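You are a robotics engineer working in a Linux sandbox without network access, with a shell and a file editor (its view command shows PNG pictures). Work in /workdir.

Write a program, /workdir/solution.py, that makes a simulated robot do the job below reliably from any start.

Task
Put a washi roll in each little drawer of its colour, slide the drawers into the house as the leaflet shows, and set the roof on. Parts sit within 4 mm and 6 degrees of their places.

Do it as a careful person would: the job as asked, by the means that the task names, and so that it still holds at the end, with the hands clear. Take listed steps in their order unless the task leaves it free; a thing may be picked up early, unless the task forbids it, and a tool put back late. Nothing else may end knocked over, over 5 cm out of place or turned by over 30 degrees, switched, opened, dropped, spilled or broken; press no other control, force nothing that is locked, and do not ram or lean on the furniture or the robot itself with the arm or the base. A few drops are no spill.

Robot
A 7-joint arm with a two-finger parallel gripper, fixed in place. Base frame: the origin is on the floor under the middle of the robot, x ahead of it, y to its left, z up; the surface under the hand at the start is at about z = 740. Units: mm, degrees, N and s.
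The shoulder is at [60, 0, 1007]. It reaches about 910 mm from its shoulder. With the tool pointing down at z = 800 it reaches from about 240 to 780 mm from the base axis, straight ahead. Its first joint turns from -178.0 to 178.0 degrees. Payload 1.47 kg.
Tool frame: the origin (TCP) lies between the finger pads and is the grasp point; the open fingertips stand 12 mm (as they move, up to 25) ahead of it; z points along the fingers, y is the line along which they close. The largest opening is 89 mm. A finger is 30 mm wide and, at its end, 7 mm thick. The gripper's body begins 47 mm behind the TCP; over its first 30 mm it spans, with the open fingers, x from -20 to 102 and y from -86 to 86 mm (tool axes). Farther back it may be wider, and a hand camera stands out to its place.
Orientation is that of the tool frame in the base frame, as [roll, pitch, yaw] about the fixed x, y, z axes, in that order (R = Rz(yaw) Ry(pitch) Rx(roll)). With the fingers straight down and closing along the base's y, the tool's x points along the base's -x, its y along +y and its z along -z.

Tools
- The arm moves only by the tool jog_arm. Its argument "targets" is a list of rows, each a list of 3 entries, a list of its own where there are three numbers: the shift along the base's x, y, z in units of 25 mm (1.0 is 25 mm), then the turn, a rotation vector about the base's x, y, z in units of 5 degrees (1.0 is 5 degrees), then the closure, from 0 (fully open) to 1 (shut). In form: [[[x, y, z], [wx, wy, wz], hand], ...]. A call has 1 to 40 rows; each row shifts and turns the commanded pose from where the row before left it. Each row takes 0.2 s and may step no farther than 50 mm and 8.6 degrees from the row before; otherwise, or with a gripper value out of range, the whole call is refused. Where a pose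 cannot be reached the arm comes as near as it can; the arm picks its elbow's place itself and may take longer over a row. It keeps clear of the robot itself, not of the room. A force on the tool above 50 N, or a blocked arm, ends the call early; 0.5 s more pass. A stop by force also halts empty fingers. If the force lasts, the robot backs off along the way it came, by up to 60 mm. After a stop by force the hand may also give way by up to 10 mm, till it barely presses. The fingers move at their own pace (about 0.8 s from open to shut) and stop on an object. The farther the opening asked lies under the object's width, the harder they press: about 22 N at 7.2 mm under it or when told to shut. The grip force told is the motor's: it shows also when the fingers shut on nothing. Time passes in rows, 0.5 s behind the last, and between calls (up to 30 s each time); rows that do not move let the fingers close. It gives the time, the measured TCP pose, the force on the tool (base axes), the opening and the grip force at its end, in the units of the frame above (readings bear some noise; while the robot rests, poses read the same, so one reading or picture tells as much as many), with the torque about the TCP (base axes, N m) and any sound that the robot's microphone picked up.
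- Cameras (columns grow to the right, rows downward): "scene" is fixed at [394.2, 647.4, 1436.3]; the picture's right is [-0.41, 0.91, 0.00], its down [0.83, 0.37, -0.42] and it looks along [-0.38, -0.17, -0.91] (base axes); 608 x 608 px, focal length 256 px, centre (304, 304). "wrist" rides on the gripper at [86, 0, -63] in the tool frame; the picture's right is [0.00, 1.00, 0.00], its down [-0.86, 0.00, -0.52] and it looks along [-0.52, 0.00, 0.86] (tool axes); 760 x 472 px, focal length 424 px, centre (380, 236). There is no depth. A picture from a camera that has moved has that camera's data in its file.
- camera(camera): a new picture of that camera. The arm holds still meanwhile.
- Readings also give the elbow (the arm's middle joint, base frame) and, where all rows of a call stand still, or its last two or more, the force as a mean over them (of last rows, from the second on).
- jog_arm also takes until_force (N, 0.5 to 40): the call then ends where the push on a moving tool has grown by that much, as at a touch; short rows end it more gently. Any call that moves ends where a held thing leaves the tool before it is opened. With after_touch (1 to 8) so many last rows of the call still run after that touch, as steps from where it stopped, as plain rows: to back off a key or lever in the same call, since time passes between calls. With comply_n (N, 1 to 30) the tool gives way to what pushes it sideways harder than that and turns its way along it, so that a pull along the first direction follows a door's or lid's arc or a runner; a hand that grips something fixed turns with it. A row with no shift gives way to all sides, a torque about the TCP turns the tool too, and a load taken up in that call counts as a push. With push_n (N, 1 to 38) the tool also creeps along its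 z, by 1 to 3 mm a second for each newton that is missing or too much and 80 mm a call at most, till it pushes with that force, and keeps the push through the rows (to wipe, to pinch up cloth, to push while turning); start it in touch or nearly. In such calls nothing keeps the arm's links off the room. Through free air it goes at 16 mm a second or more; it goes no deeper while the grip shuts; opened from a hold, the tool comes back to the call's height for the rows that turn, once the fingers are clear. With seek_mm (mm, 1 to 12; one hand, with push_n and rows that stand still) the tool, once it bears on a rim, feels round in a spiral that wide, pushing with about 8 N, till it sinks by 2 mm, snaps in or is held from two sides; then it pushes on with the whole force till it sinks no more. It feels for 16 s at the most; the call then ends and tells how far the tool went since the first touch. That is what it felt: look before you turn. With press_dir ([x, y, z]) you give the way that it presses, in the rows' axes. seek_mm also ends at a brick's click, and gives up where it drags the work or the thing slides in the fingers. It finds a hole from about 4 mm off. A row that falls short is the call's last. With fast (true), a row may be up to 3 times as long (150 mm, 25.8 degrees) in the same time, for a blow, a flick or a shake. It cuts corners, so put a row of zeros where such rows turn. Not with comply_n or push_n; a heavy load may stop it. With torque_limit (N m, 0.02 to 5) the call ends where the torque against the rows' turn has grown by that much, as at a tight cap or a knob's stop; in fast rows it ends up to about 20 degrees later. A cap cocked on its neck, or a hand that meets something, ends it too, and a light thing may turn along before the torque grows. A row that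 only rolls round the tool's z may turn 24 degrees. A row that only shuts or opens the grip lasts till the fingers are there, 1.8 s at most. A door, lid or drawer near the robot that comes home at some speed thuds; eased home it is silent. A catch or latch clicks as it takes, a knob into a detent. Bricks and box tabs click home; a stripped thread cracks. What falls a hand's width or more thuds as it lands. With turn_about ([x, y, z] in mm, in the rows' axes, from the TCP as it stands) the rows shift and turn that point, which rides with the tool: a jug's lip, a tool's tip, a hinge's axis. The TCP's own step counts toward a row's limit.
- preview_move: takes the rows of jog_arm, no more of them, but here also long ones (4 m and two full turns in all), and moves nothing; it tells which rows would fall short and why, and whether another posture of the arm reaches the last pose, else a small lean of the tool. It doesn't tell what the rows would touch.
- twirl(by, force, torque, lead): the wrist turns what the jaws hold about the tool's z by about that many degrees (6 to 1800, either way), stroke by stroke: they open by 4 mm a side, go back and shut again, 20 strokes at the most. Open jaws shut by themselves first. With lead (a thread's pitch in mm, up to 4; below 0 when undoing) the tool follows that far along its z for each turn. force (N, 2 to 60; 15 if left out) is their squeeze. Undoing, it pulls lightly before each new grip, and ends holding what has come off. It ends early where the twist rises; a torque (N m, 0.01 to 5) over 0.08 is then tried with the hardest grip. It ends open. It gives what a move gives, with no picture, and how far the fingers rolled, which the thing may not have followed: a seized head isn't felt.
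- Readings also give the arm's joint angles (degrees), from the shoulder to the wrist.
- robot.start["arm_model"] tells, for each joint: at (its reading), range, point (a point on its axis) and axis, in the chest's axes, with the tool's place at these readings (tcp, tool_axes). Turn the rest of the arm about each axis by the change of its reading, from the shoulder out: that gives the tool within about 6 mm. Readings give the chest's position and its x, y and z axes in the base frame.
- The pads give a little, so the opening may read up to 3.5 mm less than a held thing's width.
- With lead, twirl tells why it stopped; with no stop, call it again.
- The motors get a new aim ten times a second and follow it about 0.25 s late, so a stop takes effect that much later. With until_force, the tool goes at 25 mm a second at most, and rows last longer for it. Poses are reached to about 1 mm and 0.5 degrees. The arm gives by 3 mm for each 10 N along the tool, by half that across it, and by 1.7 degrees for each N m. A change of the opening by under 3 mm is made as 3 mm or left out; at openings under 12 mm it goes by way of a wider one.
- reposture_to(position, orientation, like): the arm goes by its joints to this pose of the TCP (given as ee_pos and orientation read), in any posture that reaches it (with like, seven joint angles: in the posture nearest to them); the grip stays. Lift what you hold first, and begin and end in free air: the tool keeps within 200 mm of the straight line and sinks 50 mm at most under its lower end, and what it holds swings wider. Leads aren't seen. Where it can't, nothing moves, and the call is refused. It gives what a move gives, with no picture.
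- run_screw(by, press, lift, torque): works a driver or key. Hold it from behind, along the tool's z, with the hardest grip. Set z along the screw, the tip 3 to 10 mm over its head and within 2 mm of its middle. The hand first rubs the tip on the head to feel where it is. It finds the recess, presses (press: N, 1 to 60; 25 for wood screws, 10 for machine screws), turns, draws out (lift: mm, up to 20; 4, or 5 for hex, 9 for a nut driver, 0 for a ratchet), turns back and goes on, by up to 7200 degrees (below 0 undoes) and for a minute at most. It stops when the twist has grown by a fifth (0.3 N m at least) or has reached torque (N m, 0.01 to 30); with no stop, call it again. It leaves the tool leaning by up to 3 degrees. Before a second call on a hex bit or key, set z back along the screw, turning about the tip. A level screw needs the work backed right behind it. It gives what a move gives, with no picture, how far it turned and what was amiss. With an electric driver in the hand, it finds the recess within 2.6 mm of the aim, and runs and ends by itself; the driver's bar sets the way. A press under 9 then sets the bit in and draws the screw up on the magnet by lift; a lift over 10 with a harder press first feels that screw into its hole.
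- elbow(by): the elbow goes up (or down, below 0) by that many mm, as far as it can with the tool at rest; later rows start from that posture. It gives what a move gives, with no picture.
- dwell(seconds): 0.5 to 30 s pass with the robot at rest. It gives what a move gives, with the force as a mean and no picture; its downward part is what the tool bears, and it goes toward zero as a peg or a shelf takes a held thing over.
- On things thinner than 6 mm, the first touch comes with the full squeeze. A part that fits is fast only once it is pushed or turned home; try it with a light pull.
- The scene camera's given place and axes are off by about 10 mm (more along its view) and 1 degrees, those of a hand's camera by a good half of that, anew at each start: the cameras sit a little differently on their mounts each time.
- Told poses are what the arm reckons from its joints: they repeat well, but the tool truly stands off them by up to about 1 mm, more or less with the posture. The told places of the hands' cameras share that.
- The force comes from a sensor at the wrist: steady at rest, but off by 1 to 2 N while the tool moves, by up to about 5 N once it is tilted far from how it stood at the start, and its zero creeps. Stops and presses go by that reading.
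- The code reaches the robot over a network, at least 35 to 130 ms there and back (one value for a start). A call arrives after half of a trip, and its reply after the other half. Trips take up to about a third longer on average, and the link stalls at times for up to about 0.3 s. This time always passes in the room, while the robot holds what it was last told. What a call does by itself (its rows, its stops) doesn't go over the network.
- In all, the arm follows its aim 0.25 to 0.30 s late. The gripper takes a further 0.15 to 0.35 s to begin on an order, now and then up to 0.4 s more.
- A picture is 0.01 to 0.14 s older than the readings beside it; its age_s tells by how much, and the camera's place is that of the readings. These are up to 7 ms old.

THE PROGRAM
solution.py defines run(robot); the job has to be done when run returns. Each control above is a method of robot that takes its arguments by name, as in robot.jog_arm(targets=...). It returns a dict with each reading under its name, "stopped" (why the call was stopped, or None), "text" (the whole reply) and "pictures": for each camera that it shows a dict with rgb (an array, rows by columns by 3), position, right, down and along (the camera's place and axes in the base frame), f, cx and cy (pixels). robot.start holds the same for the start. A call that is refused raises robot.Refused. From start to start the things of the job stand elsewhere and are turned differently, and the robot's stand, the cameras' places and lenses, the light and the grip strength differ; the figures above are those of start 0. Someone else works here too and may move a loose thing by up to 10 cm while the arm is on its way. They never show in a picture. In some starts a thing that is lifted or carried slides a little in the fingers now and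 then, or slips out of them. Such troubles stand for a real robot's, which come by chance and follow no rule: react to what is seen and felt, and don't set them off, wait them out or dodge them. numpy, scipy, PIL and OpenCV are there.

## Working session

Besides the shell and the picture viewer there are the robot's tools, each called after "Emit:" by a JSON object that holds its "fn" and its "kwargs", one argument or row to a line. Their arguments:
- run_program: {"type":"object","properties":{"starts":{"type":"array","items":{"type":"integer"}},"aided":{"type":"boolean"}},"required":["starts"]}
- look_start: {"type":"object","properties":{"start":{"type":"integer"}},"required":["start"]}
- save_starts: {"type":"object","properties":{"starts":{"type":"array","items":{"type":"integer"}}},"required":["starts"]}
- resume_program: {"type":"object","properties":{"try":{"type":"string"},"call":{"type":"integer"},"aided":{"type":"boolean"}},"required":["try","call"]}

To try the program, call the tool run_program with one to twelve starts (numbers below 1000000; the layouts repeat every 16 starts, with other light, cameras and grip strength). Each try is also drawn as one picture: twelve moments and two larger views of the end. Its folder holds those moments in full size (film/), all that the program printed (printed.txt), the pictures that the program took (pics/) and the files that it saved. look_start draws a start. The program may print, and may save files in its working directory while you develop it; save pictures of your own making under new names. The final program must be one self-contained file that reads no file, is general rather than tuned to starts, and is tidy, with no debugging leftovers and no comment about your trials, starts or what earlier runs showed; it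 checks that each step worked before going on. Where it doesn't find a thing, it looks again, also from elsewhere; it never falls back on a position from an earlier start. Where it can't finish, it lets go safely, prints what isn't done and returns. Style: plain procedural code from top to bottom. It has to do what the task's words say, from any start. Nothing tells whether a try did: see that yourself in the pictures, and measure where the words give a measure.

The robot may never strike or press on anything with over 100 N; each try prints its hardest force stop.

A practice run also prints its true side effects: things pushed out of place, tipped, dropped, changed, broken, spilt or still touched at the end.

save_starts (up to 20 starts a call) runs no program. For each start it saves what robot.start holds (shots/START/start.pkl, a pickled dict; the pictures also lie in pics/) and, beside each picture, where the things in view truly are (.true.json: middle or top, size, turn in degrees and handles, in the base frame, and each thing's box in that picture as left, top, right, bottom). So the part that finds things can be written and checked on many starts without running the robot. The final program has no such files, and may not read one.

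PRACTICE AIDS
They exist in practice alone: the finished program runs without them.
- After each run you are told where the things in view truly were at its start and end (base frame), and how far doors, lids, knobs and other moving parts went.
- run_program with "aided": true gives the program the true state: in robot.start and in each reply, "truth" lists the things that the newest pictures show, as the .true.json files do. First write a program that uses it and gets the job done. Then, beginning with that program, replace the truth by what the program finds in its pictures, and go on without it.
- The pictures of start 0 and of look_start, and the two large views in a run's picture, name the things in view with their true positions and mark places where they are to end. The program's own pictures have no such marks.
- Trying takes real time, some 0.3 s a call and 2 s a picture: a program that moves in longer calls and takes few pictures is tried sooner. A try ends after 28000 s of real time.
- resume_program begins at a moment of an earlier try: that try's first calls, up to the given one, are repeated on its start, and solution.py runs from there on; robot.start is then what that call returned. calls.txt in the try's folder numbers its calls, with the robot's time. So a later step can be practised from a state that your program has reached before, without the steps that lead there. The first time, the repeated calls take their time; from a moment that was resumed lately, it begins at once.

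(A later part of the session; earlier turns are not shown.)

Emit:
{"fn": "run_program", "kwargs": {
  "starts": [96,97,98,99,100,101,102,103,104,105,106,107]
}}

```text
start 96: the program ran to its end; ended at 1109 s after 650 calls; force stops 0; side effects: none; picture: runs/031_start96/film.png
truly, at the start (base frame, mm): drawer house middle [172.0, 600.0, 789.0], turned -29.0 degrees; teal matchbox tray middle [-209.0, 467.0, 757.0], turned 111.0 degrees; teal washi roll middle [477.0, 493.0, 753.0], turned 105.0 degrees; yellow matchbox tray middle [-4.0, 496.0, 757.0], turned 176.0 degrees; yellow washi roll middle [432.0, 406.0, 751.0], turned 91.0 degrees; pink matchbox tray middle [-96.0, 646.0, 757.0], turned -1.0 degrees; pink washi roll middle [530.0, 625.0, 753.0], turned -95.0 degrees; yellow matchbox tray middle [-248.0, 543.0, 757.0], turned 79.0 degrees; yellow washi roll middle [368.0, 595.0, 753.0], turned 124.0 degrees; pink matchbox tray middle [-176.0, 647.0, 757.0], turned -1.0 degrees; pink washi roll middle [563.0, 441.0, 753.0], turned -111.0 degrees; teal matchbox tray middle [-118.0, 448.0, 757.0], turned -83.0 degrees; teal washi roll middle [539.0, 492.0, 753.0], turned -170.0 degrees; pink matchbox tray middle [-98.0, 551.0, 757.0], turned -1.0 degrees; pink washi roll middle [495.0, 403.0, 751.0], turned -106.0 degrees; teal matchbox tray middle [-16.0, 403.0, 757.0], turned 107.0 degrees
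truly, at the end (base frame, mm): drawer house middle [189.0, 629.0, 789.0], turned -31.0 degrees; teal matchbox tray middle [185.0, 624.0, 815.0], turned -31.0 degrees; yellow matchbox tray middle [184.0, 622.0, 765.0], turned -31.0 degrees; pink matchbox tray middle [185.0, 624.0, 790.0], turned -31.0 degrees; yellow matchbox tray middle [224.0, 601.0, 815.0], turned -31.0 degrees; pink matchbox tray middle [147.0, 647.0, 815.0], turned -31.0 degrees; teal matchbox tray middle [224.0, 601.0, 790.0], turned -31.0 degrees; pink matchbox tray middle [223.0, 600.0, 765.0], turned -31.0 degrees; teal matchbox tray middle [147.0, 647.0, 765.0], turned -31.0 degrees; yellow matchbox tray middle [147.0, 646.0, 790.0], turned -31.0 degrees; card roof middle [189.0, 630.0, 856.0], turned 149.0 degrees; drawer house parts board middle [-118.0, 551.0, 743.0], turned -1.0 degrees; drawer house leaflet middle [192.0, 878.0, 873.0], turned 0.0 degrees; drawer house parts board middle [438.0, 565.0, 743.0], turned -2.0 degrees
Done: the drawers are filled and in the house, and the roof is on.
pictures 174 real 1243

start 97: the program ran to its end; ended at 1093 s after 615 calls; force stops 0; side effects: none; picture: runs/031_start97/film.png
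truly, at the start (base frame, mm): drawer house middle [147.0, 558.0, 789.0], turned -45.0 degrees; teal matchbox tray middle [-143.0, 422.0, 757.0], turned 178.0 degrees; teal washi roll middle [392.0, 468.0, 753.0], turned -66.0 degrees; yellow matchbox tray middle [10.0, 494.0, 757.0], turned -65.0 degrees; yellow washi roll middle [504.0, 544.0, 753.0], turned -35.0 degrees; pink matchbox tray middle [-92.0, 601.0, 757.0], turned 43.0 degrees; pink washi roll middle [369.0, 561.0, 753.0], turned -96.0 degrees; yellow matchbox tray middle [-85.0, 427.0, 757.0], turned 1.0 degrees; yellow washi roll middle [615.0, 439.0, 753.0], turned -171.0 degrees; pink matchbox tray middle [-178.0, 593.0, 757.0], turned -86.0 degrees; pink washi roll middle [342.0, 361.0, 753.0], turned 167.0 degrees; teal matchbox tray middle [-9.0, 658.0, 757.0], turned 93.0 degrees; teal washi roll middle [613.0, 536.0, 753.0], turned 37.0 degrees; pink matchbox tray middle [-79.0, 504.0, 757.0], turned 9.0 degrees; pink washi roll middle [568.0, 345.0, 751.0], turned 161.0 degrees; teal matchbox tray middle [3.0, 383.0, 757.0], turned -42.0 degrees
truly, at the end (base frame, mm): drawer house middle [151.0, 563.0, 789.0], turned -44.0 degrees; teal matchbox tray middle [146.0, 558.0, 815.0], turned -44.0 degrees; yellow matchbox tray middle [146.0, 558.0, 765.0], turned -44.0 degrees; pink matchbox tray middle [147.0, 559.0, 790.0], turned -44.0 degrees; yellow matchbox tray middle [180.0, 527.0, 815.0], turned -44.0 degrees; pink matchbox tray middle [115.0, 590.0, 815.0], turned -44.0 degrees; teal matchbox tray middle [180.0, 527.0, 790.0], turned -44.0 degrees; pink matchbox tray middle [179.0, 527.0, 765.0], turned -44.0 degrees; teal matchbox tray middle [114.0, 590.0, 765.0], turned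 -44.0 degrees; yellow matchbox tray middle [115.0, 590.0, 790.0], turned -44.0 degrees; card roof middle [152.0, 563.0, 856.0], turned 136.0 degrees; drawer house parts board middle [-106.0, 522.0, 743.0], turned 1.0 degrees; drawer house leaflet middle [180.0, 798.0, 873.0], turned 0.0 degrees
[123] Trouble: something is in the way.
[133] Trouble: something is in the way.
Done: the drawers are filled and in the house, and the roof is on.
pictures 163 real 1173

start 98: the program ran to its end; ended at 1025 s after 610 calls; force stops 0; side effects: none; picture: runs/031_start98/film.png
truly, at the start (base frame, mm): drawer house middle [163.0, 504.0, 789.0], turned -112.0 degrees; teal matchbox tray middle [-215.0, 390.0, 757.0], turned -29.0 degrees; teal washi roll middle [360.0, 386.0, 752.0], turned 33.0 degrees; yellow matchbox tray middle [51.0, 496.0, 757.0], turned 117.0 degrees; yellow washi roll middle [422.0, 554.0, 753.0], turned 89.0 degrees; pink matchbox tray middle [-71.0, 600.0, 757.0], turned 0.0 degrees; pink washi roll middle [540.0, 532.0, 753.0], turned -5.0 degrees; yellow matchbox tray middle [-80.0, 361.0, 757.0], turned -95.0 degrees; yellow washi roll middle [628.0, 585.0, 753.0], turned 121.0 degrees; pink matchbox tray middle [-151.0, 600.0, 757.0], turned 0.0 degrees; pink washi roll middle [629.0, 366.0, 753.0], turned 49.0 degrees; teal matchbox tray middle [-225.0, 512.0, 757.0], turned 80.0 degrees; teal washi roll middle [488.0, 425.0, 753.0], turned 8.0 degrees; pink matchbox tray middle [-71.0, 505.0, 757.0], turned 0.0 degrees; pink washi roll middle [386.0, 463.0, 753.0], turned -31.0 degrees; teal matchbox tray middle [1.0, 393.0, 757.0], turned -152.0 degrees
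truly, at the end (base frame, mm): drawer house middle [170.0, 502.0, 789.0], turned -111.0 degrees; teal matchbox tray middle [164.0, 505.0, 815.0], turned -111.0 degrees; yellow matchbox tray middle [148.0, 463.0, 815.0], turned -111.0 degrees; pink matchbox tray middle [163.0, 505.0, 790.0], turned -111.0 degrees; yellow matchbox tray middle [163.0, 506.0, 765.0], turned -111.0 degrees; pink matchbox tray middle [179.0, 547.0, 815.0], turned -111.0 degrees; teal matchbox tray middle [148.0, 463.0, 790.0], turned -111.0 degrees; pink matchbox tray middle [148.0, 463.0, 765.0], turned -111.0 degrees; teal matchbox tray middle [181.0, 547.0, 765.0], turned -111.0 degrees; yellow matchbox tray middle [180.0, 547.0, 790.0], turned -111.0 degrees; card roof middle [170.0, 502.0, 856.0], turned 69.0 degrees; drawer house parts board middle [-91.0, 506.0, 743.0], turned 0.0 degrees; drawer house leaflet middle [173.0, 796.0, 873.0], turned 0.0 degrees
[17] Trouble: something is in the way.
Done: the drawers are filled and in the house, and the roof is on.
pictures 164 real 1116

start 99: the program ran to its end; ended at 1065 s after 629 calls; force stops 0; side effects: none; picture: runs/031_start99/film.png
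truly, at the start (base frame, mm): drawer house middle [110.0, 574.0, 789.0], turned -78.0 degrees; teal matchbox tray middle [-247.0, 415.0, 757.0], turned -45.0 degrees; teal washi roll middle [319.0, 417.0, 753.0], turned 90.0 degrees; yellow matchbox tray middle [-26.0, 602.0, 757.0], turned 72.0 degrees; yellow washi roll middle [311.0, 549.0, 751.0], turned -143.0 degrees; pink matchbox tray middle [-126.0, 636.0, 757.0], turned -94.0 degrees; pink washi roll middle [588.0, 615.0, 753.0], turned 117.0 degrees; yellow matchbox tray middle [-156.0, 452.0, 757.0], turned 164.0 degrees; yellow washi roll middle [377.0, 410.0, 753.0], turned -124.0 degrees; pink matchbox tray middle [-225.0, 639.0, 757.0], turned -35.0 degrees; pink washi roll middle [568.0, 485.0, 753.0], turned 9.0 degrees; teal matchbox tray middle [6.0, 699.0, 756.0], turned 134.0 degrees; teal washi roll middle [337.0, 614.0, 753.0], turned 93.0 degrees; pink matchbox tray middle [-116.0, 564.0, 757.0], turned 1.0 degrees; pink washi roll middle [587.0, 423.0, 753.0], turned -77.0 degrees; teal matchbox tray middle [-35.0, 415.0, 757.0], turned 75.0 degrees
truly, at the end (base frame, mm): drawer house middle [119.0, 577.0, 789.0], turned -76.0 degrees; teal matchbox tray middle [123.0, 531.0, 790.0], turned -76.0 degrees; yellow matchbox tray middle [101.0, 619.0, 790.0], turned -76.0 degrees; pink matchbox tray middle [113.0, 575.0, 790.0], turned -76.0 degrees; yellow matchbox tray middle [112.0, 575.0, 765.0], turned -76.0 degrees; pink matchbox tray middle [101.0, 619.0, 815.0], turned -76.0 degrees; teal matchbox tray middle [112.0, 575.0, 815.0], turned -76.0 degrees; pink matchbox tray middle [123.0, 531.0, 765.0], turned -76.0 degrees; teal matchbox tray middle [101.0, 618.0, 765.0],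 turned -76.0 degrees; yellow matchbox tray middle [123.0, 531.0, 815.0], turned -76.0 degrees; card roof middle [119.0, 576.0, 856.0], turned -76.0 degrees; drawer house parts board middle [-136.0, 564.0, 743.0], turned 1.0 degrees; drawer house leaflet middle [167.0, 885.0, 873.0], turned 4.0 degrees
[22] Trouble: the yellow roll isn't where it was.
[42] Trouble: something is in the way.
Done: the drawers are filled and in the house, and the roof is on.
pictures 170 real 1173

start 100: the program ran to its end; ended at 1088 s after 616 calls; force stops 0; side effects: none; picture: runs/031_start100/film.png
truly, at the start (base frame, mm): drawer house middle [473.0, -233.0, 789.0], turned 36.0 degrees; teal matchbox tray middle [250.0, 111.0, 757.0], turned -66.0 degrees; teal washi roll middle [337.0, -341.0, 751.0], turned -161.0 degrees; yellow matchbox tray middle [405.0, -29.0, 757.0], turned -77.0 degrees; yellow washi roll middle [289.0, -640.0, 751.0], turned 152.0 degrees; pink matchbox tray middle [495.0, 70.0, 757.0], turned -89.0 degrees; pink washi roll middle [305.0, -577.0, 753.0], turned 53.0 degrees; yellow matchbox tray middle [266.0, 224.0, 757.0], turned 70.0 degrees; yellow washi roll middle [440.0, -588.0, 753.0], turned 102.0 degrees; pink matchbox tray middle [495.0, 150.0, 757.0], turned -89.0 degrees; pink washi roll middle [418.0, -637.0, 753.0], turned 158.0 degrees; teal matchbox tray middle [520.0, 213.0, 757.0], turned -87.0 degrees; teal washi roll middle [424.0, -490.0, 753.0], turned -80.0 degrees; pink matchbox tray middle [375.0, 50.0, 757.0], turned -24.0 degrees; pink washi roll middle [357.0, -524.0, 753.0], turned -148.0 degrees; teal matchbox tray middle [504.0, -33.0, 757.0], turned -7.0 degrees
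truly, at the end (base frame, mm): drawer house middle [467.0, -224.0, 789.0], turned 37.0 degrees; teal matchbox tray middle [507.0, -203.0, 790.0], turned 36.0 degrees; yellow matchbox tray middle [470.0, -230.0, 765.0], turned 36.0 degrees; pink matchbox tray middle [507.0, -203.0, 765.0], turned 36.0 degrees; yellow matchbox tray middle [507.0, -203.0, 815.0], turned 36.0 degrees; pink matchbox tray middle [435.0, -256.0, 815.0], turned 37.0 degrees; teal matchbox tray middle [471.0, -230.0, 815.0], turned 36.0 degrees; pink matchbox tray middle [470.0, -230.0, 790.0], turned 36.0 degrees; teal matchbox tray middle [435.0, -257.0, 765.0], turned 36.0 degrees; yellow matchbox tray middle [434.0, -256.0, 790.0], turned 37.0 degrees; card roof middle [467.0, -224.0, 856.0], turned -144.0 degrees; drawer house leaflet middle [741.0, -210.0, 873.0], turned -86.0 degrees; drawer house parts board middle [401.0, -497.0, 743.0], turned -94.0 degrees
[24] Trouble: something is in the way.
[68] Trouble: something is in the way.
Done: the drawers are filled and in the house, and the roof is on.
pictures 162 real 1139

start 101: the program ran to its end; ended at 1095 s after 635 calls; force stops 0; side effects: none; picture: runs/031_start101/film.png
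truly, at the start (base frame, mm): drawer house middle [430.0, -242.0, 789.0], turned 73.0 degrees; teal matchbox tray middle [427.0, -2.0, 757.0], turned -22.0 degrees; teal washi roll middle [258.0, -381.0, 751.0], turned 140.0 degrees; yellow matchbox tray middle [431.0, 245.0, 755.0], turned -171.0 degrees; yellow washi roll middle [422.0, -537.0, 753.0], turned -169.0 degrees; pink matchbox tray middle [492.0, 74.0, 757.0], turned -90.0 degrees; pink washi roll middle [442.0, -631.0, 753.0], turned 162.0 degrees; yellow matchbox tray middle [260.0, 107.0, 757.0], turned -124.0 degrees; yellow washi roll middle [250.0, -445.0, 751.0], turned 127.0 degrees; pink matchbox tray middle [492.0, 154.0, 757.0], turned -90.0 degrees; pink washi roll middle [245.0, -603.0, 753.0], turned 66.0 degrees; teal matchbox tray middle [534.0, -12.0, 757.0], turned -84.0 degrees; teal washi roll middle [378.0, -357.0, 753.0], turned 167.0 degrees; pink matchbox tray middle [397.0, 74.0, 757.0], turned -90.0 degrees; pink washi roll middle [343.0, -466.0, 753.0], turned 18.0 degrees; teal matchbox tray middle [312.0, -35.0, 757.0], turned -40.0 degrees
truly, at the end (base frame, mm): drawer house middle [415.0, -240.0, 789.0], turned 77.0 degrees; teal matchbox tray middle [433.0, -198.0, 790.0], turned 77.0 degrees; yellow matchbox tray middle [412.0, -285.0, 790.0], turned 77.0 degrees; pink matchbox tray middle [433.0, -198.0, 765.0], turned 77.0 degrees; yellow matchbox tray middle [423.0, -241.0, 765.0], turned 77.0 degrees; pink matchbox tray middle [412.0, -286.0, 815.0], turned 77.0 degrees; teal matchbox tray middle [412.0, -286.0, 765.0], turned 77.0 degrees; pink matchbox tray middle [422.0, -242.0, 790.0], turned 77.0 degrees; teal matchbox tray middle [423.0, -242.0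, 815.0], turned 77.0 degrees; yellow matchbox tray middle [433.0, -198.0, 815.0], turned 77.0 degrees; card roof middle [416.0, -240.0, 856.0], turned 77.0 degrees; drawer house leaflet middle [736.0, -166.0, 873.0], turned -84.0 degrees; drawer house parts board middle [404.0, -499.0, 743.0], turned -96.0 degrees; drawer house parts board middle [398.0, 94.0, 743.0], turned -90.0 degrees
[83] Trouble: the yellow drawer isn't where it was.
Done: the drawers are filled and in the house, and the roof is on.
pictures 167 real 1163

start 102: the program ran to its end; ended at 1042 s after 643 calls; force stops 0; side effects: none; picture: runs/031_start102/film.png
truly, at the start (base frame, mm): drawer house middle [167.0, 455.0, 789.0], turned -126.0 degrees; teal matchbox tray middle [-198.0, 323.0, 757.0], turned 113.0 degrees; teal washi roll middle [330.0, 290.0, 752.0], turned 56.0 degrees; yellow matchbox tray middle [-72.0, 447.0, 757.0], turned 0.0 degrees; yellow washi roll middle [406.0, 288.0, 752.0], turned -153.0 degrees; pink matchbox tray middle [-153.0, 542.0, 757.0], turned 0.0 degrees; pink washi roll middle [263.0, 362.0, 753.0], turned 128.0 degrees; yellow matchbox tray middle [-317.0, 322.0, 756.0], turned 113.0 degrees; yellow washi roll middle [491.0, 487.0, 753.0], turned -15.0 degrees; pink matchbox tray middle [-233.0, 542.0, 757.0], turned 0.0 degrees; pink washi roll middle [364.0, 384.0, 753.0], turned -125.0 degrees; teal matchbox tray middle [-79.0, 593.0, 757.0], turned 20.0 degrees; teal washi roll middle [260.0, 479.0, 751.0], turned 80.0 degrees; pink matchbox tray middle [-161.0, 460.0, 757.0], turned -66.0 degrees; pink washi roll middle [459.0, 406.0, 753.0], turned -177.0 degrees; teal matchbox tray middle [-52.0, 321.0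, 757.0], turned -130.0 degrees
truly, at the end (base frame, mm): drawer house middle [169.0, 452.0, 789.0], turned -125.0 degrees; teal matchbox tray middle [163.0, 457.0, 815.0], turned -125.0 degrees; yellow matchbox tray middle [163.0, 456.0, 765.0], turned -125.0 degrees; pink matchbox tray middle [138.0, 419.0, 765.0], turned -125.0 degrees; yellow matchbox tray middle [138.0, 418.0, 815.0], turned -124.0 degrees; pink matchbox tray middle [163.0, 456.0, 790.0], turned -125.0 degrees; teal matchbox tray middle [188.0, 494.0, 765.0], turned -125.0 degrees; pink matchbox tray middle [189.0, 493.0, 815.0], turned -124.0 degrees; teal matchbox tray middle [138.0, 419.0, 790.0], turned -125.0 degrees; yellow matchbox tray middle [189.0, 493.0, 790.0], turned -125.0 degrees; card roof middle [169.0, 452.0, 856.0], turned -125.0 degrees; drawer house leaflet middle [88.0, 795.0, 873.0], turned 12.0 degrees; drawer house parts board middle [-172.0, 447.0, 743.0], turned 0.0 degrees; drawer house parts board middle [408.0, 443.0, 743.0], turned -1.0 degrees
[97] Trouble: the fingers met something.
[97] Trouble: the pink drawer can't be taken as it lies.
Done: the drawers are filled and in the house, and the roof is on.
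pictures 158 real 1137

start 103: the program ran to its end; ended at 994 s after 586 calls; force stops 0; side effects: none; picture: runs/031_start103/film.png
truly, at the start (base frame, mm): drawer house middle [158.0, 562.0, 789.0], turned -141.0 degrees; teal matchbox tray middle [-138.0, 338.0, 756.0], turned -32.0 degrees; teal washi roll middle [506.0, 365.0, 753.0], turned 37.0 degrees; yellow matchbox tray middle [35.0, 500.0, 757.0], turned -139.0 degrees; yellow washi roll middle [543.0, 437.0, 753.0], turned 28.0 degrees; pink matchbox tray middle [-71.0, 587.0, 757.0], turned 0.0 degrees; pink washi roll middle [418.0, 455.0, 753.0], turned 26.0 degrees; yellow matchbox tray middle [-37.0, 406.0, 757.0], turned -14.0 degrees; yellow washi roll middle [390.0, 512.0, 753.0], turned 38.0 degrees; pink matchbox tray middle [-151.0, 587.0, 757.0], turned 0.0 degrees; pink washi roll middle [565.0, 384.0, 753.0], turned 6.0 degrees; teal matchbox tray middle [-236.0, 551.0, 756.0], turned 108.0 degrees; teal washi roll middle [453.0, 377.0, 753.0], turned -77.0 degrees; pink matchbox tray middle [-72.0, 492.0, 757.0], turned 0.0 degrees; pink washi roll middle [591.0, 587.0, 753.0], turned 15.0 degrees; teal matchbox tray middle [51.0, 398.0, 757.0], turned -53.0 degrees
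truly, at the end (base frame, mm): drawer house middle [164.0, 555.0, 789.0], turned -140.0 degrees; teal matchbox tray middle [159.0, 560.0, 815.0], turned -139.0 degrees; yellow matchbox tray middle [159.0, 560.0, 765.0], turned -140.0 degrees; pink matchbox tray middle [125.0, 530.0, 765.0], turned -139.0 degrees; yellow matchbox tray middle [194.0, 589.0, 790.0], turned -140.0 degrees; pink matchbox tray middle [194.0, 589.0, 815.0], turned -139.0 degrees; teal matchbox tray middle [126.0, 530.0, 790.0], turned -140.0 degrees; pink matchbox tray middle [159.0, 560.0, 790.0], turned -139.0 degrees; teal matchbox tray middle [194.0, 589.0, 765.0], turned -140.0 degrees; yellow matchbox tray middle [126.0, 530.0, 815.0], turned -140.0 degrees; card roof middle [163.0, 554.0, 856.0], turned 41.0 degrees; drawer house leaflet middle [193.0, 846.0, 873.0], turned -1.0 degrees; drawer house parts board middle [-92.0, 492.0, 743.0], turned 0.0 degrees
Done: the drawers are filled and in the house, and the roof is on.
pictures 158 real 1060

start 104: the program ran to its end; ended at 1049 s after 602 calls; force stops 0; side effects: none; picture: runs/031_start104/film.png
truly, at the start (base frame, mm): drawer house middle [211.0, 481.0, 789.0], turned 122.0 degrees; teal matchbox tray middle [-243.0, 299.0, 757.0], turned -131.0 degrees; teal washi roll middle [339.0, 357.0, 753.0], turned 146.0 degrees; yellow matchbox tray middle [1.0, 459.0, 756.0], turned 162.0 degrees; yellow washi roll middle [301.0, 408.0, 753.0], turned 6.0 degrees; pink matchbox tray middle [-124.0, 536.0, 757.0], turned 1.0 degrees; pink washi roll middle [470.0, 494.0, 753.0], turned -7.0 degrees; yellow matchbox tray middle [-270.0, 395.0, 757.0], turned 157.0 degrees; yellow washi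 roll middle [546.0, 310.0, 753.0], turned 146.0 degrees; pink matchbox tray middle [-229.0, 543.0, 757.0], turned -63.0 degrees; pink washi roll middle [553.0, 476.0, 753.0], turned -84.0 degrees; teal matchbox tray middle [-5.0, 362.0, 757.0], turned 164.0 degrees; teal washi roll middle [305.0, 520.0, 753.0], turned -139.0 degrees; pink matchbox tray middle [-123.0, 441.0, 757.0], turned 1.0 degrees; pink washi roll middle [451.0, 434.0, 753.0], turned 95.0 degrees; teal matchbox tray middle [-85.0, 343.0, 757.0], turned -45.0 degrees
truly, at the end (base frame, mm): drawer house middle [204.0, 479.0, 789.0], turned 123.0 degrees; teal matchbox tray middle [210.0, 483.0, 815.0], turned 123.0 degrees; yellow matchbox tray middle [210.0, 483.0, 765.0], turned 123.0 degrees; pink matchbox tray middle [185.0, 520.0, 765.0], turned 123.0 degrees; yellow matchbox tray middle [185.0, 521.0, 815.0], turned 123.0 degrees; pink matchbox tray middle [234.0, 445.0, 815.0], turned 123.0 degrees; teal matchbox tray middle [235.0, 445.0, 765.0], turned 123.0 degrees; pink matchbox tray middle [210.0, 483.0, 790.0], turned 123.0 degrees; teal matchbox tray middle [185.0, 521.0, 790.0], turned 123.0 degrees; yellow matchbox tray middle [234.0, 445.0, 790.0], turned 123.0 degrees; card roof middle [204.0, 479.0, 856.0], turned -57.0 degrees; drawer house parts board middle [440.0, 448.0, 743.0], turned 0.0 degrees; drawer house leaflet middle [132.0, 780.0, 873.0], turned 5.0 degrees
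[36] Trouble: the pink roll isn't where it was.
Done: the drawers are filled and in the house, and the roof is on.
pictures 161 real 1125

start 105: the program ran to its end; ended at 1053 s after 609 calls; force stops 0; side effects: none; picture: runs/031_start105/film.png
truly, at the start (base frame, mm): drawer house middle [133.0, 562.0, 789.0], turned -8.0 degrees; teal matchbox tray middle [-213.0, 390.0, 757.0], turned 9.0 degrees; teal washi roll middle [511.0, 463.0, 753.0], turned -108.0 degrees; yellow matchbox tray middle [-58.0, 586.0, 757.0], turned 35.0 degrees; yellow washi roll middle [276.0, 363.0, 753.0], turned -38.0 degrees; pink matchbox tray middle [-166.0, 590.0, 757.0], turned 9.0 degrees; pink washi roll middle [529.0, 355.0, 753.0], turned -112.0 degrees; yellow matchbox tray middle [-297.0, 492.0, 757.0], turned 16.0 degrees; yellow washi roll middle [271.0, 468.0, 753.0], turned 136.0 degrees; pink matchbox tray middle [-245.0, 577.0, 757.0], turned 9.0 degrees; pink washi roll middle [358.0, 460.0, 753.0], turned 5.0 degrees; teal matchbox tray middle [-48.0, 381.0, 757.0], turned 74.0 degrees; teal washi roll middle [326.0, 369.0, 753.0], turned 90.0 degrees; pink matchbox tray middle [-150.0, 496.0, 757.0], turned 9.0 degrees; pink washi roll middle [445.0, 426.0, 753.0], turned -52.0 degrees; teal matchbox tray middle [-289.0, 356.0, 757.0], turned -81.0 degrees
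truly, at the end (base frame, mm): drawer house middle [136.0, 570.0, 789.0], turned -7.0 degrees; teal matchbox tray middle [179.0, 559.0, 790.0], turned -7.0 degrees; yellow matchbox tray middle [135.0, 563.0, 765.0], turned -7.0 degrees; pink matchbox tray middle [135.0, 563.0, 790.0], turned -7.0 degrees; pink washi roll middle [92.0, 574.0, 814.0], turned -35.0 degrees; yellow matchbox tray middle [180.0, 558.0, 815.0], turned -7.0 degrees; pink matchbox tray middle [90.0, 568.0, 815.0], turned -7.0 degrees; teal matchbox tray middle [90.0, 569.0, 765.0], turned -7.0 degrees; pink matchbox tray middle [180.0, 558.0, 765.0], turned -7.0 degrees; teal matchbox tray middle [135.0, 564.0, 815.0], turned -7.0 degrees; yellow matchbox tray middle [91.0, 569.0, 790.0], turned -7.0 degrees; card roof middle [136.0, 571.0, 856.0], turned 173.0 degrees; drawer house parts board middle [414.0, 471.0, 743.0], turned 0.0 degrees; drawer house parts board middle [-170.0, 494.0, 743.0], turned 9.0 degrees; drawer house leaflet middle [120.0, 820.0, 873.0], turned 7.0 degrees
[68] Trouble: the pink roll slipped out of the fingers.
Done: the drawers are filled and in the house, and the roof is on.
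pictures 163 real 1127

start 106: the program ran to its end; ended at 1034 s after 591 calls; force stops 0; side effects: none; picture: runs/031_start106/film.png
truly, at the start (base frame, mm): drawer house middle [179.0, 518.0, 789.0], turned -152.0 degrees; teal matchbox tray middle [-176.0, 373.0, 757.0], turned -94.0 degrees; teal washi roll middle [469.0, 344.0, 753.0], turned -154.0 degrees; yellow matchbox tray middle [32.0, 464.0, 757.0], turned -9.0 degrees; yellow washi roll middle [567.0, 530.0, 753.0], turned -173.0 degrees; pink matchbox tray middle [-65.0, 566.0, 757.0], turned 63.0 degrees; pink washi roll middle [477.0, 427.0, 753.0], turned 142.0 degrees; yellow matchbox tray middle [-237.0, 470.0, 756.0], turned -177.0 degrees; yellow washi roll middle [631.0, 369.0, 753.0], turned 114.0 degrees; pink matchbox tray middle [-143.0, 590.0, 757.0], turned -4.0 degrees; pink washi roll middle [571.0, 411.0, 753.0], turned -112.0 degrees; teal matchbox tray middle [30.0, 622.0, 757.0], turned -174.0 degrees; teal washi roll middle [388.0, 643.0, 751.0], turned -104.0 degrees; pink matchbox tray middle [-80.0, 471.0, 757.0], turned -55.0 degrees; pink washi roll middle [369.0, 478.0, 751.0], turned -114.0 degrees; teal matchbox tray middle [6.0, 373.0, 757.0], turned 131.0 degrees
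truly, at the end (base frame, mm): drawer house middle [187.0, 511.0, 789.0], turned -152.0 degrees; teal matchbox tray middle [183.0, 517.0, 815.0], turned -152.0 degrees; yellow matchbox tray middle [184.0, 517.0, 765.0], turned -152.0 degrees; pink matchbox tray middle [143.0, 497.0, 765.0], turned -152.0 degrees; yellow matchbox tray middle [144.0, 496.0, 815.0], turned -152.0 degrees; yellow washi roll middle [145.0, 490.0, 814.0], turned -139.0 degrees; pink matchbox tray middle [184.0, 517.0, 790.0], turned -152.0 degrees; teal matchbox tray middle [224.0, 538.0, 765.0], turned -152.0 degrees; pink matchbox tray middle [223.0, 539.0, 815.0], turned -152.0 degrees; pink washi roll middle [225.0, 534.0, 814.0], turned -164.0 degrees; teal matchbox tray middle [144.0, 496.0, 790.0], turned -152.0 degrees; yellow matchbox tray middle [223.0, 537.0, 790.0], turned -152.0 degrees; card roof middle [186.0, 510.0, 856.0], turned 28.0 degrees; drawer house leaflet middle [261.0, 817.0, 873.0], turned -10.0 degrees; drawer house parts board middle [-90.0, 492.0, 743.0], turned -4.0 degrees
[96] Trouble: something is in the way.
[152] Trouble: the roof isn't where it was.
Done: the drawers are filled and in the house, and the roof is on.
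pictures 159 real 1074

start 107: the program ran to its end; ended at 1060 s after 601 calls; force stops 0; side effects: none; picture: runs/031_start107/film.png
truly, at the start (base frame, mm): drawer house middle [430.0, -101.0, 789.0], turned -13.0 degrees; teal matchbox tray middle [514.0, 310.0, 757.0], turned -93.0 degrees; teal washi roll middle [246.0, -439.0, 752.0], turned 155.0 degrees; yellow matchbox tray middle [431.0, 40.0, 755.0], turned 54.0 degrees; yellow washi roll middle [414.0, -353.0, 753.0], turned 42.0 degrees; pink matchbox tray middle [492.0, 170.0, 757.0], turned -90.0 degrees; pink washi roll middle [301.0, -494.0, 753.0], turned 4.0 degrees; yellow matchbox tray middle [271.0, 278.0, 757.0], turned -127.0 degrees; yellow washi roll middle [347.0, -538.0, 753.0], turned -173.0 degrees; pink matchbox tray middle [492.0, 250.0, 757.0], turned -90.0 degrees; pink washi roll middle [492.0, -370.0, 753.0], turned -96.0 degrees; teal matchbox tray middle [538.0, 41.0, 756.0], turned -48.0 degrees; teal washi roll middle [526.0, -264.0, 751.0], turned -4.0 degrees; pink matchbox tray middle [398.0, 152.0, 757.0], turned 90.0 degrees; pink washi roll middle [363.0, -450.0, 753.0], turned -116.0 degrees; teal matchbox tray middle [262.0, 145.0, 757.0], turned 77.0 degrees
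truly, at the end (base frame, mm): drawer house middle [433.0, -94.0, 789.0], turned -13.0 degrees; teal matchbox tray middle [431.0, -101.0, 815.0], turned -13.0 degrees; yellow matchbox tray middle [432.0, -100.0, 765.0], turned -13.0 degrees; pink matchbox tray middle [431.0, -101.0, 790.0], turned -13.0 degrees; yellow matchbox tray middle [475.0, -110.0, 815.0], turned -13.0 degrees; pink matchbox tray middle [388.0, -90.0, 815.0], turned -13.0 degrees; teal matchbox tray middle [387.0, -91.0, 765.0], turned -13.0 degrees; pink matchbox tray middle [475.0, -111.0, 765.0], turned -13.0 degrees; teal matchbox tray middle [475.0, -110.0, 790.0], turned -13.0 degrees; yellow matchbox tray middle [387.0, -91.0, 790.0], turned -13.0 degrees; card roof middle [433.0, -94.0, 856.0], turned -13.0 degrees; drawer house parts board middle [403.0, -417.0, 743.0], turned -88.0 degrees; drawer house leaflet middle [732.0, -128.0, 873.0], turned -83.0 degrees
Done: the drawers are filled and in the house, and the roof is on.
pictures 161 real 1141
```

```bash
cd /workdir/runs; grep -c "enter False" 029*/trace.txt 031*/trace.txt | tr '\n' ' '; echo; cat 031_start96/trace.txt | cut -c1-150 | sed -n 10,140p
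```

```text
029_start74/trace.txt:0 029_start75/trace.txt:0 029_start76/trace.txt:0 029_start77/trace.txt:0 029_start78/trace.txt:0 029_start79/trace.txt:0 029_start83/trace.txt:0 029_start85/trace.txt:0 031_start100/trace.txt:0 031_start101/trace.txt:0 031_start102/trace.txt:0 031_start103/trace.txt:1 031_start104/trace.txt:0 031_start105/trace.txt:0 031_start106/trace.txt:0 031_start107/trace.txt:0 031_start96/trace.txt:4 031_start97/trace.txt:0 031_start98/trace.txt:0 031_start99/trace.txt:0 
67-69 put_down roof
70-75 fill pink [0.  0.6 2.1]
78-79 house_stands True 8 [172.5 600.1 740. ] -28.6
   (2, 2, 8) dz 0.00 err [ 0.5 -0.2 -0.1] [ 0.1 -0.2 -0.3] f [0.1 0.1 0. ]
   (2, 0, 8) dz -0.60 err [ 0.1 -0.2  0. ] [ 0.1 -0.2 -0.3] f [-0.2 -0.  -0.1]
   (2, 0, 8) dz -1.20 err [-0.1 -0.4 -0.9] [ 0.1 -0.2 -0.2] f [-0.4 -0.8  0.9]
   (13, 0, 0) dz -1.23 err [-0.7 -0.6 -0.4] [ 0.2 -0.2  0.2] f [-0.4 -0.4  1.3]
   (20.0,) dz -1.42 err [-0.1 -0.  -0.6] [ 0.2 -0.1 -0.5] f [-0.1 -0.4  1.2]
80-82 enter True [172.7 601.  740.1] -28.4
75-82 slide_in yellow (0, 1)
82-83 house_stands True 25 [172.7 601.1 740.2] -28.3
83-83 stands_out (0, 1) 32.5
83-84 house_stands True 25 [172.9 601.3 740.2] -28.2
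84-84 stands_out (0, 1) 1.5
87-88 house_stands True 8 [173.  601.4 740.1] -28.3
   (2, 2, 8) dz 0.00 err [-0.4 -0.3 -0.5] [-0.2  0.2 -0. ] f [-0.  -0.  -0.2]
   (2, 0, 8) dz -0.60 err [-0.7 -0.5 -0.6] [-0.2  0.2 -0. ] f [-0.3 -0.3  0.3]
   (2, 0, 8) dz -1.20 err [-0.6 -0.5 -0.7] [ 0.2 -0.  -0.1] f [-0.1 -0.6  1.8]
   (13, 0, 0) dz -1.12 err [-0.2  0.  -0.6] [ 0.1  0.  -0.1] f [ 0.3 -0.2  1. ]
   (-14, 0.5, 2) dz -1.22 err [ 0.9 -6.1 -1.4] [-0.2  0.3  1.6] f [-0.3  0.2 -0.3]
89-90 enter False [176.2 604.9 740.1] -30.0
90-91 house_stands True 8 [175.8 604.8 739.9] -29.8
   (2, 2, 8) dz 0.00 err [ 0.1 -0.  -0.5] [-0.   0.1  0.1] f [0.1 0.  0.1]
   (2, 0, 8) dz -0.60 err [-0.  -0.4 -0.4] [-0.   0.1  0.1] f [ 0.1 -0.4  0.3]
   (2, 0, 8) dz -1.20 err [-0.  -0.4 -0.5] [0.2 0.  0.1] f [ 0.3 -0.6  1.9]
   (13, 0, 0) dz -0.91 err [ 0.3  0.4 -0.5] [ 0.2 -0.   0.1] f [0.3 0.2 1.1]
   (-14, 0.5, 2) dz -1.51 err [ 1.6 -6.2 -1.8] [-0.2  0.1  2.1] f [0.  0.3 0.1]
92-93 enter False [178.6 608.8 740.5] -31.8
93-94 house_stands True 8 [179.  608.5 740.1] -31.9
   (2, 2, 8) dz 0.00 err [ 0.4 -0.2  0.1] [-0.3  0.1 -0.2] f [-0.   0.1  0.3]
   (2, 0, 8) dz -0.60 err [-0.   0.1 -0.2] [-0.3  0.1 -0.2] f [0.4 0.1 0.7]
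   (13, 0, 0) dz -0.64 err [-0.7  0.6 -0.2] [ 0.2 -0.  -0.1] f [-0.1 -0.2  1.2]
   (20.0,) dz -0.67 err [0.6 0.6 0. ] [ 0.1 -0.1  0.8] f [ 0.1 -0.4  1.8]
95-97 enter True [179.8 609.9 740.5] -32.7
84-97 slide_in teal (0, 0)
97-98 house_stands True 25 [180.  610.1 740. ] -32.8
98-98 stands_out (0, 0) 30.5
98-99 house_stands True 25 [179.9 610.2 740.2] -32.8
99-99 stands_out (0, 0) -1.0
102-103 house_stands True 8 [179.9 610.5 740.1] -32.9
   (2, 2, 8) dz 0.00 err [-0.5 -0.3  0. ] [-0.2  0.3 -0.1] f [-0.1 -0.1  0. ]
   (2, 0, 8) dz -0.60 err [0.2 0.2 0. ] [-0.2  0.3 -0.1] f [ 0.1 -0.2  0.3]
   (2, 0, 8) dz -1.20 err [ 0.1  0.3 -0.2] [ 0.   0.2 -0. ] f [ 0.2 -0.5  1.9]
   (13, 0, 0) dz -0.67 err [-0.7  0.1 -0.5] [ 0.4  0.3 -0. ] f [ 0.2 -0.9  1.7]
   (20.0,) dz -0.90 err [-0.5  0.5 -0.8] [ 0.3  0.3 -1.5] f [-0.5 -1.4  2.6]
104-106 enter True [180.4 612.4 740.3] -31.5
99-106 slide_in pink (0, 2)
106-107 house_stands True 25 [180.5 612.6 740. ] -31.2
107-107 stands_out (0, 2) 32.0
107-108 house_stands True 25 [180.8 613.2 740.3] -31.0
108-108 stands_out (0, 2) 1.0
111-112 house_stands True 8 [180.8 612.9 740.2] -31.0
   (2, 2, 8) dz 0.00 err [ 0.5  0.2 -0.4] [-0.1  0.1 -0. ] f [-0.2  0.2  0.1]
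   (2, 0, 8) dz -0.60 err [ 0.1 -0.3 -0.4] [-0.2  0.1 -0. ] f [-0.1  0.   0.3]
   (2, 0, 8) dz -1.20 err [ 0.2 -0.2 -0.7] [ 0. -0. -0.] f [-0.1 -0.5  1.7]
   (13, 0, 0) dz -1.13 err [ 0.   0.9 -0.5] [0.2 0.2 0.1] f [-0.2 -0.1  0.6]
   (20.0,) dz -1.40 err [-0.6  0.4 -0.8] [ 0.2  0.1 -0.5] f [-0.4 -0.1  0.5]
113-115 enter True [181.4 614.5 740.3] -30.5
108-115 slide_in pink (1, 1)
115-116 house_stands True 25 [181.7 614.5 740.3] -30.3
116-116 stands_out (1, 1) 31.5
116-117 house_stands True 25 [181.7 614.9 739.9] -30.3
117-117 stands_out (1, 1) 0.0
120-121 house_stands True 8 [181.8 615.1 740.1] -30.4
   (2, 2, 8) dz 0.00 err [-0.2  0.6 -0.3] [ 0.2 -0.1 -0.1] f [-0.2  0.   0.5]
   (2, 0, 8) dz -0.60 err [-0.4  0.1 -0.6] [ 0.2 -0.1 -0.1] f [-0.4 -0.3  0.9]
   (13, 0, 0) dz -0.94 err [-0.2  0.5 -0.7] [0.1 0.1 0. ] f [-0.  -0.2  1.1]
   (20.0,) dz -1.21 err [ 0.2  1.  -1.1] [-0.1 -0.1 -2.2] f [-0.  -0.3  0.8]
122-124 enter True [182.9 618.3 740.2] -28.2
117-124 slide_in teal (1, 2)
124-125 house_stands True 25 [182.7 618.7 740.1] -28.1
125-125 stands_out (1, 2) 31.5
125-126 house_stands True 25 [183.1 619.  740. ] -27.7
126-126 stands_out (1, 2) -1.5
129-130 house_stands True 8 [183.4 618.5 740.2] -27.8
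   (2, 2, 8) dz 0.00 err [0.3 0.7 0.2] [ 0.1  0.  -0.2] f [-0.4 -0.2  0.1]
   (2, 0, 8) dz -0.60 err [ 0.   0.5 -0.1] [ 0.1  0.  -0.2] f [-0.  -0.3  0.1]
   (2, 0, 8) dz -1.20 err [ 0.   0.5 -0.2] [ 0.3 -0.1 -0.2] f [ 0.2 -0.7  1.8]
   (13, 0, 0) dz -0.61 err [-0.1  0.3 -0.4] [-0.2  0.1 -0.2] f [-0.1  0.1  0.8]
   (20.0,) dz -0.67 err [ 0.6  0.  -0.4] [-0.2  0.1  0.1] f [ 0.1 -0.5  0.6]
131-133 enter True [184.2 619.4 740.3] -28.4
126-133 slide_in yellow (1, 0)
133-134 house_stands True 25 [184.3 619.8 740. ] -28.2
134-134 stands_out (1, 0) 33.0
134-135 house_stands True 25 [184.4 620.  740.3] -28.5
135-135 stands_out (1, 0) 0.0
138-139 house_stands True 8 [184.3 619.9 740.2] -28.5
   (2, 2, 8) dz 0.00 err [-0.  -0.3 -0.7] [ 0.1  0.1 -0.2] f [ 0.  -0.6  0.5]
   (-14, 0.5, 2) dz 0.00 err [-0.   0.2 -0.5] [-0.   0.2 -0. ] f [ 0.  -0.2  0.3]
140-140 enter False [184.6 619.7 740.3] -28.6
140-141 house_stands True 8 [184.4 619.5 740.1] -28.6
   (2, 2, 8) dz 0.00 err [-0.  -0.1 -0.3] [0.2 0.1 0.1] f [-0.1  0.1 -0.1]
   (2, 0, 8) dz -0.60 err [-0.4 -0.5 -0.5] [0.2 0.1 0.1] f [-0.1  0.3  0.1]
   (2, 0, 8) dz -1.20 err [-0.1 -0.3 -0.9] [0.3 0.1 0.1] f [-0.1  0.   0.9]
   (13, 0, 0) dz -1.35 err [-1.2  0.1 -1.1] [ 0.3 -0.1  0.1] f [-0.4 -1.   2.8]
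   (-14, 0.5, 2) dz -1.50 err [ 1.4 -4.6 -2.3] [-0.3 -0.1  1.6] f [0.1 0.1 0. ]
142-143 enter False [185.7 622.9 740.4] -30.4
143-144 house_stands True 8 [185.6 623.1 740.3] -30.3
   (2, 2, 8) dz 0.00 err [-0.3  0.2 -0.6] [-0.  -0.2 -0. ] f [-0.3 -0.3  0.3]
   (2, 0, 8) dz -0.60 err [-0.6 -0.  -0.5] [-0.  -0.2 -0. ] f [-0.1 -0.3  0.1]
   (2, 0, 8) dz -1.20 err [-0.6 -0.1 -0.6] [ 0.2 -0.3 -0. ] f [ 0.  -0.7  1.8]
   (13, 0, 0) dz -0.94 err [-0.3  1.  -0.9] [ 0.1 -0.2 -0.2] f [ 0.1 -0.3  1.3]
   (20.0,) dz -0.73 err [ 0.2  0.4 -0.5] [ 0.1 -0.2  1.4] f [-0.2 -1.6  2.7]
145-147 enter True [186.9 625.3 740.2] -32.0
135-147 slide_in pink (2, 0)
147-148 house_stands True 25 [187.2 625.7 739.8] -32.0
148-148 stands_out (2, 0) 31.5
148-149 house_stands True 25 [187.3 626.1 740.2] -32.0
149-149 stands_out (2, 0) -0.5
152-153 house_stands True 8 [187.4 625.9 740.2] -32.1
   (2, 2, 8) dz 0.00 err [ 0.4  0.5 -0.6] [ 0.1 -0.2 -0.2] f [-0.2  0.2  0.1]
   (2, 0, 8) dz -0.60 err [-0.1  0.5 -0.3] [ 0.2 -0.2 -0.1] f [-0.2  0.5  0.5]
   (13, 0, 0) dz -0.65 err [-0.1  1.1 -0.4] [ 0.2 -0.1 -0.1] f [-0.3  0.1  1.9]
   (20.0,) dz -0.76 err [-1.3 -0.5 -0.6] [-0.  -0.1 -0.1] f [ 0.1 -1.3  3.4]
154-156 enter True [187.1 626.3 740.3] -32.3
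149-156 slide_in teal (2, 1)
156-157 house_stands True 25 [187.3 626.5 740.1] -32.2
157-157 stands_out (2, 1) 31.5
157-158 house_stands True 25 [187.6 626.7 740.1] -32.1
158-158 stands_out (2, 1) -1.0
161-162 house_stands True 8 [187.4 627.1 740.1] -32.1
   (2, 2, 8) dz 0.00 err [ 0.6  0.8 -0.5] [-0.   0.2  0.1] f [ 0.2 -0.1  0.2]
   (2, 0, 8) dz -0.60 err [-0.3  0.7 -0.2] [0.1 0.2 0.2] f [0.1 0.  0.7]
   (13, 0, 0) dz -0.62 err [-0.4  1.1 -0.7] [ 0.3 -0.1  0.3] f [-0.1 -0.5  0.8]
   (20.0,) dz -0.69 err [-0.8  0.6 -0.7] [ 0.2  0.  -0.5] f [-0.2 -0.4  0.5]
163-165 enter True [188.  629.  740.2] -31.2
158-165 slide_in yellow (2, 2)
165-166 house_stands True 25 [188.3 629.2 739.9] -31.1
166-166 stands_out (2, 2) 31.0
166-167 house_stands True 25 [188.1 628.9 740.3] -31.0
167-167 stands_out (2, 2) -0.5
```

```bash
cd /workdir/dev; grep -v "^   " ../runs/031_start102/trace.txt | sed -n 20,45p | cut -c1-700; python v.py 031_start102 list 93-100; python v.py 031_start102 94-99 sc=0.66 nc=3
```

```text
78-85 slide_in teal (0, 0)
85-86 house_stands True 25 [167.6 453.6 740.2] -126.0
86-86 stands_out (0, 0) 32.0
86-87 house_stands True 25 [167.7 453.3 740.4] -125.9
87-87 stands_out (0, 0) 0.0
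90-91 house_stands True 8 [167.7 453.8 739.9] -125.8
92-94 enter True [168.5 453.8 740.2] -125.0
87-94 slide_in pink (0, 2)
94-95 house_stands True 25 [168.5 453.3 740.2] -125.3
95-95 stands_out (0, 2) 30.5
95-96 house_stands True 25 [168.4 453.5 740.4] -125.5
96-96 stands_out (0, 2) 0.0
97 SHORT glide [134.6, -0.4, -20.2, 137.7, -7.9, 55.8, -21.8] [359. 111. 835. -30.   0. -15.] -> [360. 111. 809. -29.  -0. -15.] at [359. 111. 843. -30.   0. -14.] [134.5, -0.1, -20.2, 137.8, -7.8, 55.6, -21.8] 'clock: 625.4\nee_pos: [-68.1, 335.4, 842.7]\norientation: [-179.9, 14.4, 141.3]\nforce: [0.1, 0.6, 0.1]\nmoment: [-0.07, 0.02, -0.02]\nopening: 56.3\ngrasp_force: 0.2\njoint angles: [134.5, -0.1, -20.2, 137.8, -7.8, 55.6, -21.8]\nelbow: [39.1, 47.0, 1299.9]\nout of reach, approached as far as the arm can: row 1 (row 1: the arm would meet'
100-101 house_stands True 8 [168.5 453.6 740.1] -125.3
102-104 enter True [168.7 453.2 740.4] -124.9
97-104 slide_in teal (1, 2)
104-105 house_stands True 25 [168.8 453.1 739.9] -125.0
105-105 stands_out (1, 2) 30.0
105-106 house_stands True 25 [168.8 453.  740. ] -124.9
106-106 stands_out (1, 2) -1.0
109-110 house_stands True 8 [169.  452.5 740.4] -125.0
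111-113 enter True [169.1 452.5 740.4] -125.3
106-113 slide_in yellow (1, 0)
113-114 house_stands True 25 [169.1 452.3 740.2] -125.2
114-114 stands_out (1, 0) 31.5
114-115 house_stands True 25 [169.1 452.4 740.4] -125.2
93 596.4 enter:1351<g:1594<<genexpr>:1363<slide_in:1363 [452  86 785 -59   0 -16] o 41.1 f [0.3, 0.2, 0.3]
94 602.7 look:881<house_stands:1303<g:1594<face_cell:1391 [461  88 869 -57   0 -12] o 47.3 f [-0.2, 0.3, -0.2]
95 616.6 look:881<house_stands:1303<g:1594<face_cell:1391 [462  88 870 -57   0 -12] o 0.0 f [0.0, 0.4, -0.2]
96 624.3 look:881<grip:1096<pick:1110<slide_in:1362 [359 111 844 -30   0 -14] o 56.3 f [0.1, 0.4, 0.3]
97 640.2 look:881<grip:1096<pick:1110<slide_in:1362 [355 111 845 -30   0   0] o 56.3 f [0.1, 0.2, -0.2]
98 643.2 look:881<grip:1096<pick:1110<slide_in:1362 [354 110 810 -30   0   1] o 56.3 f [0.4, 0.1, -0.3]
99 650.2 check_hold:1065<pick:1114<slide_in:1362<g:1594 [354 110 819 -30   0   0] o 41.1 f [0.1, -0.1, -0.5]
100 654.3 check_hold:1065<house_stands:1303<g:1594<approach:1320 [451  91 860 -53   0   1] o 41.1 f [0.3, 0.0, -0.6]
```

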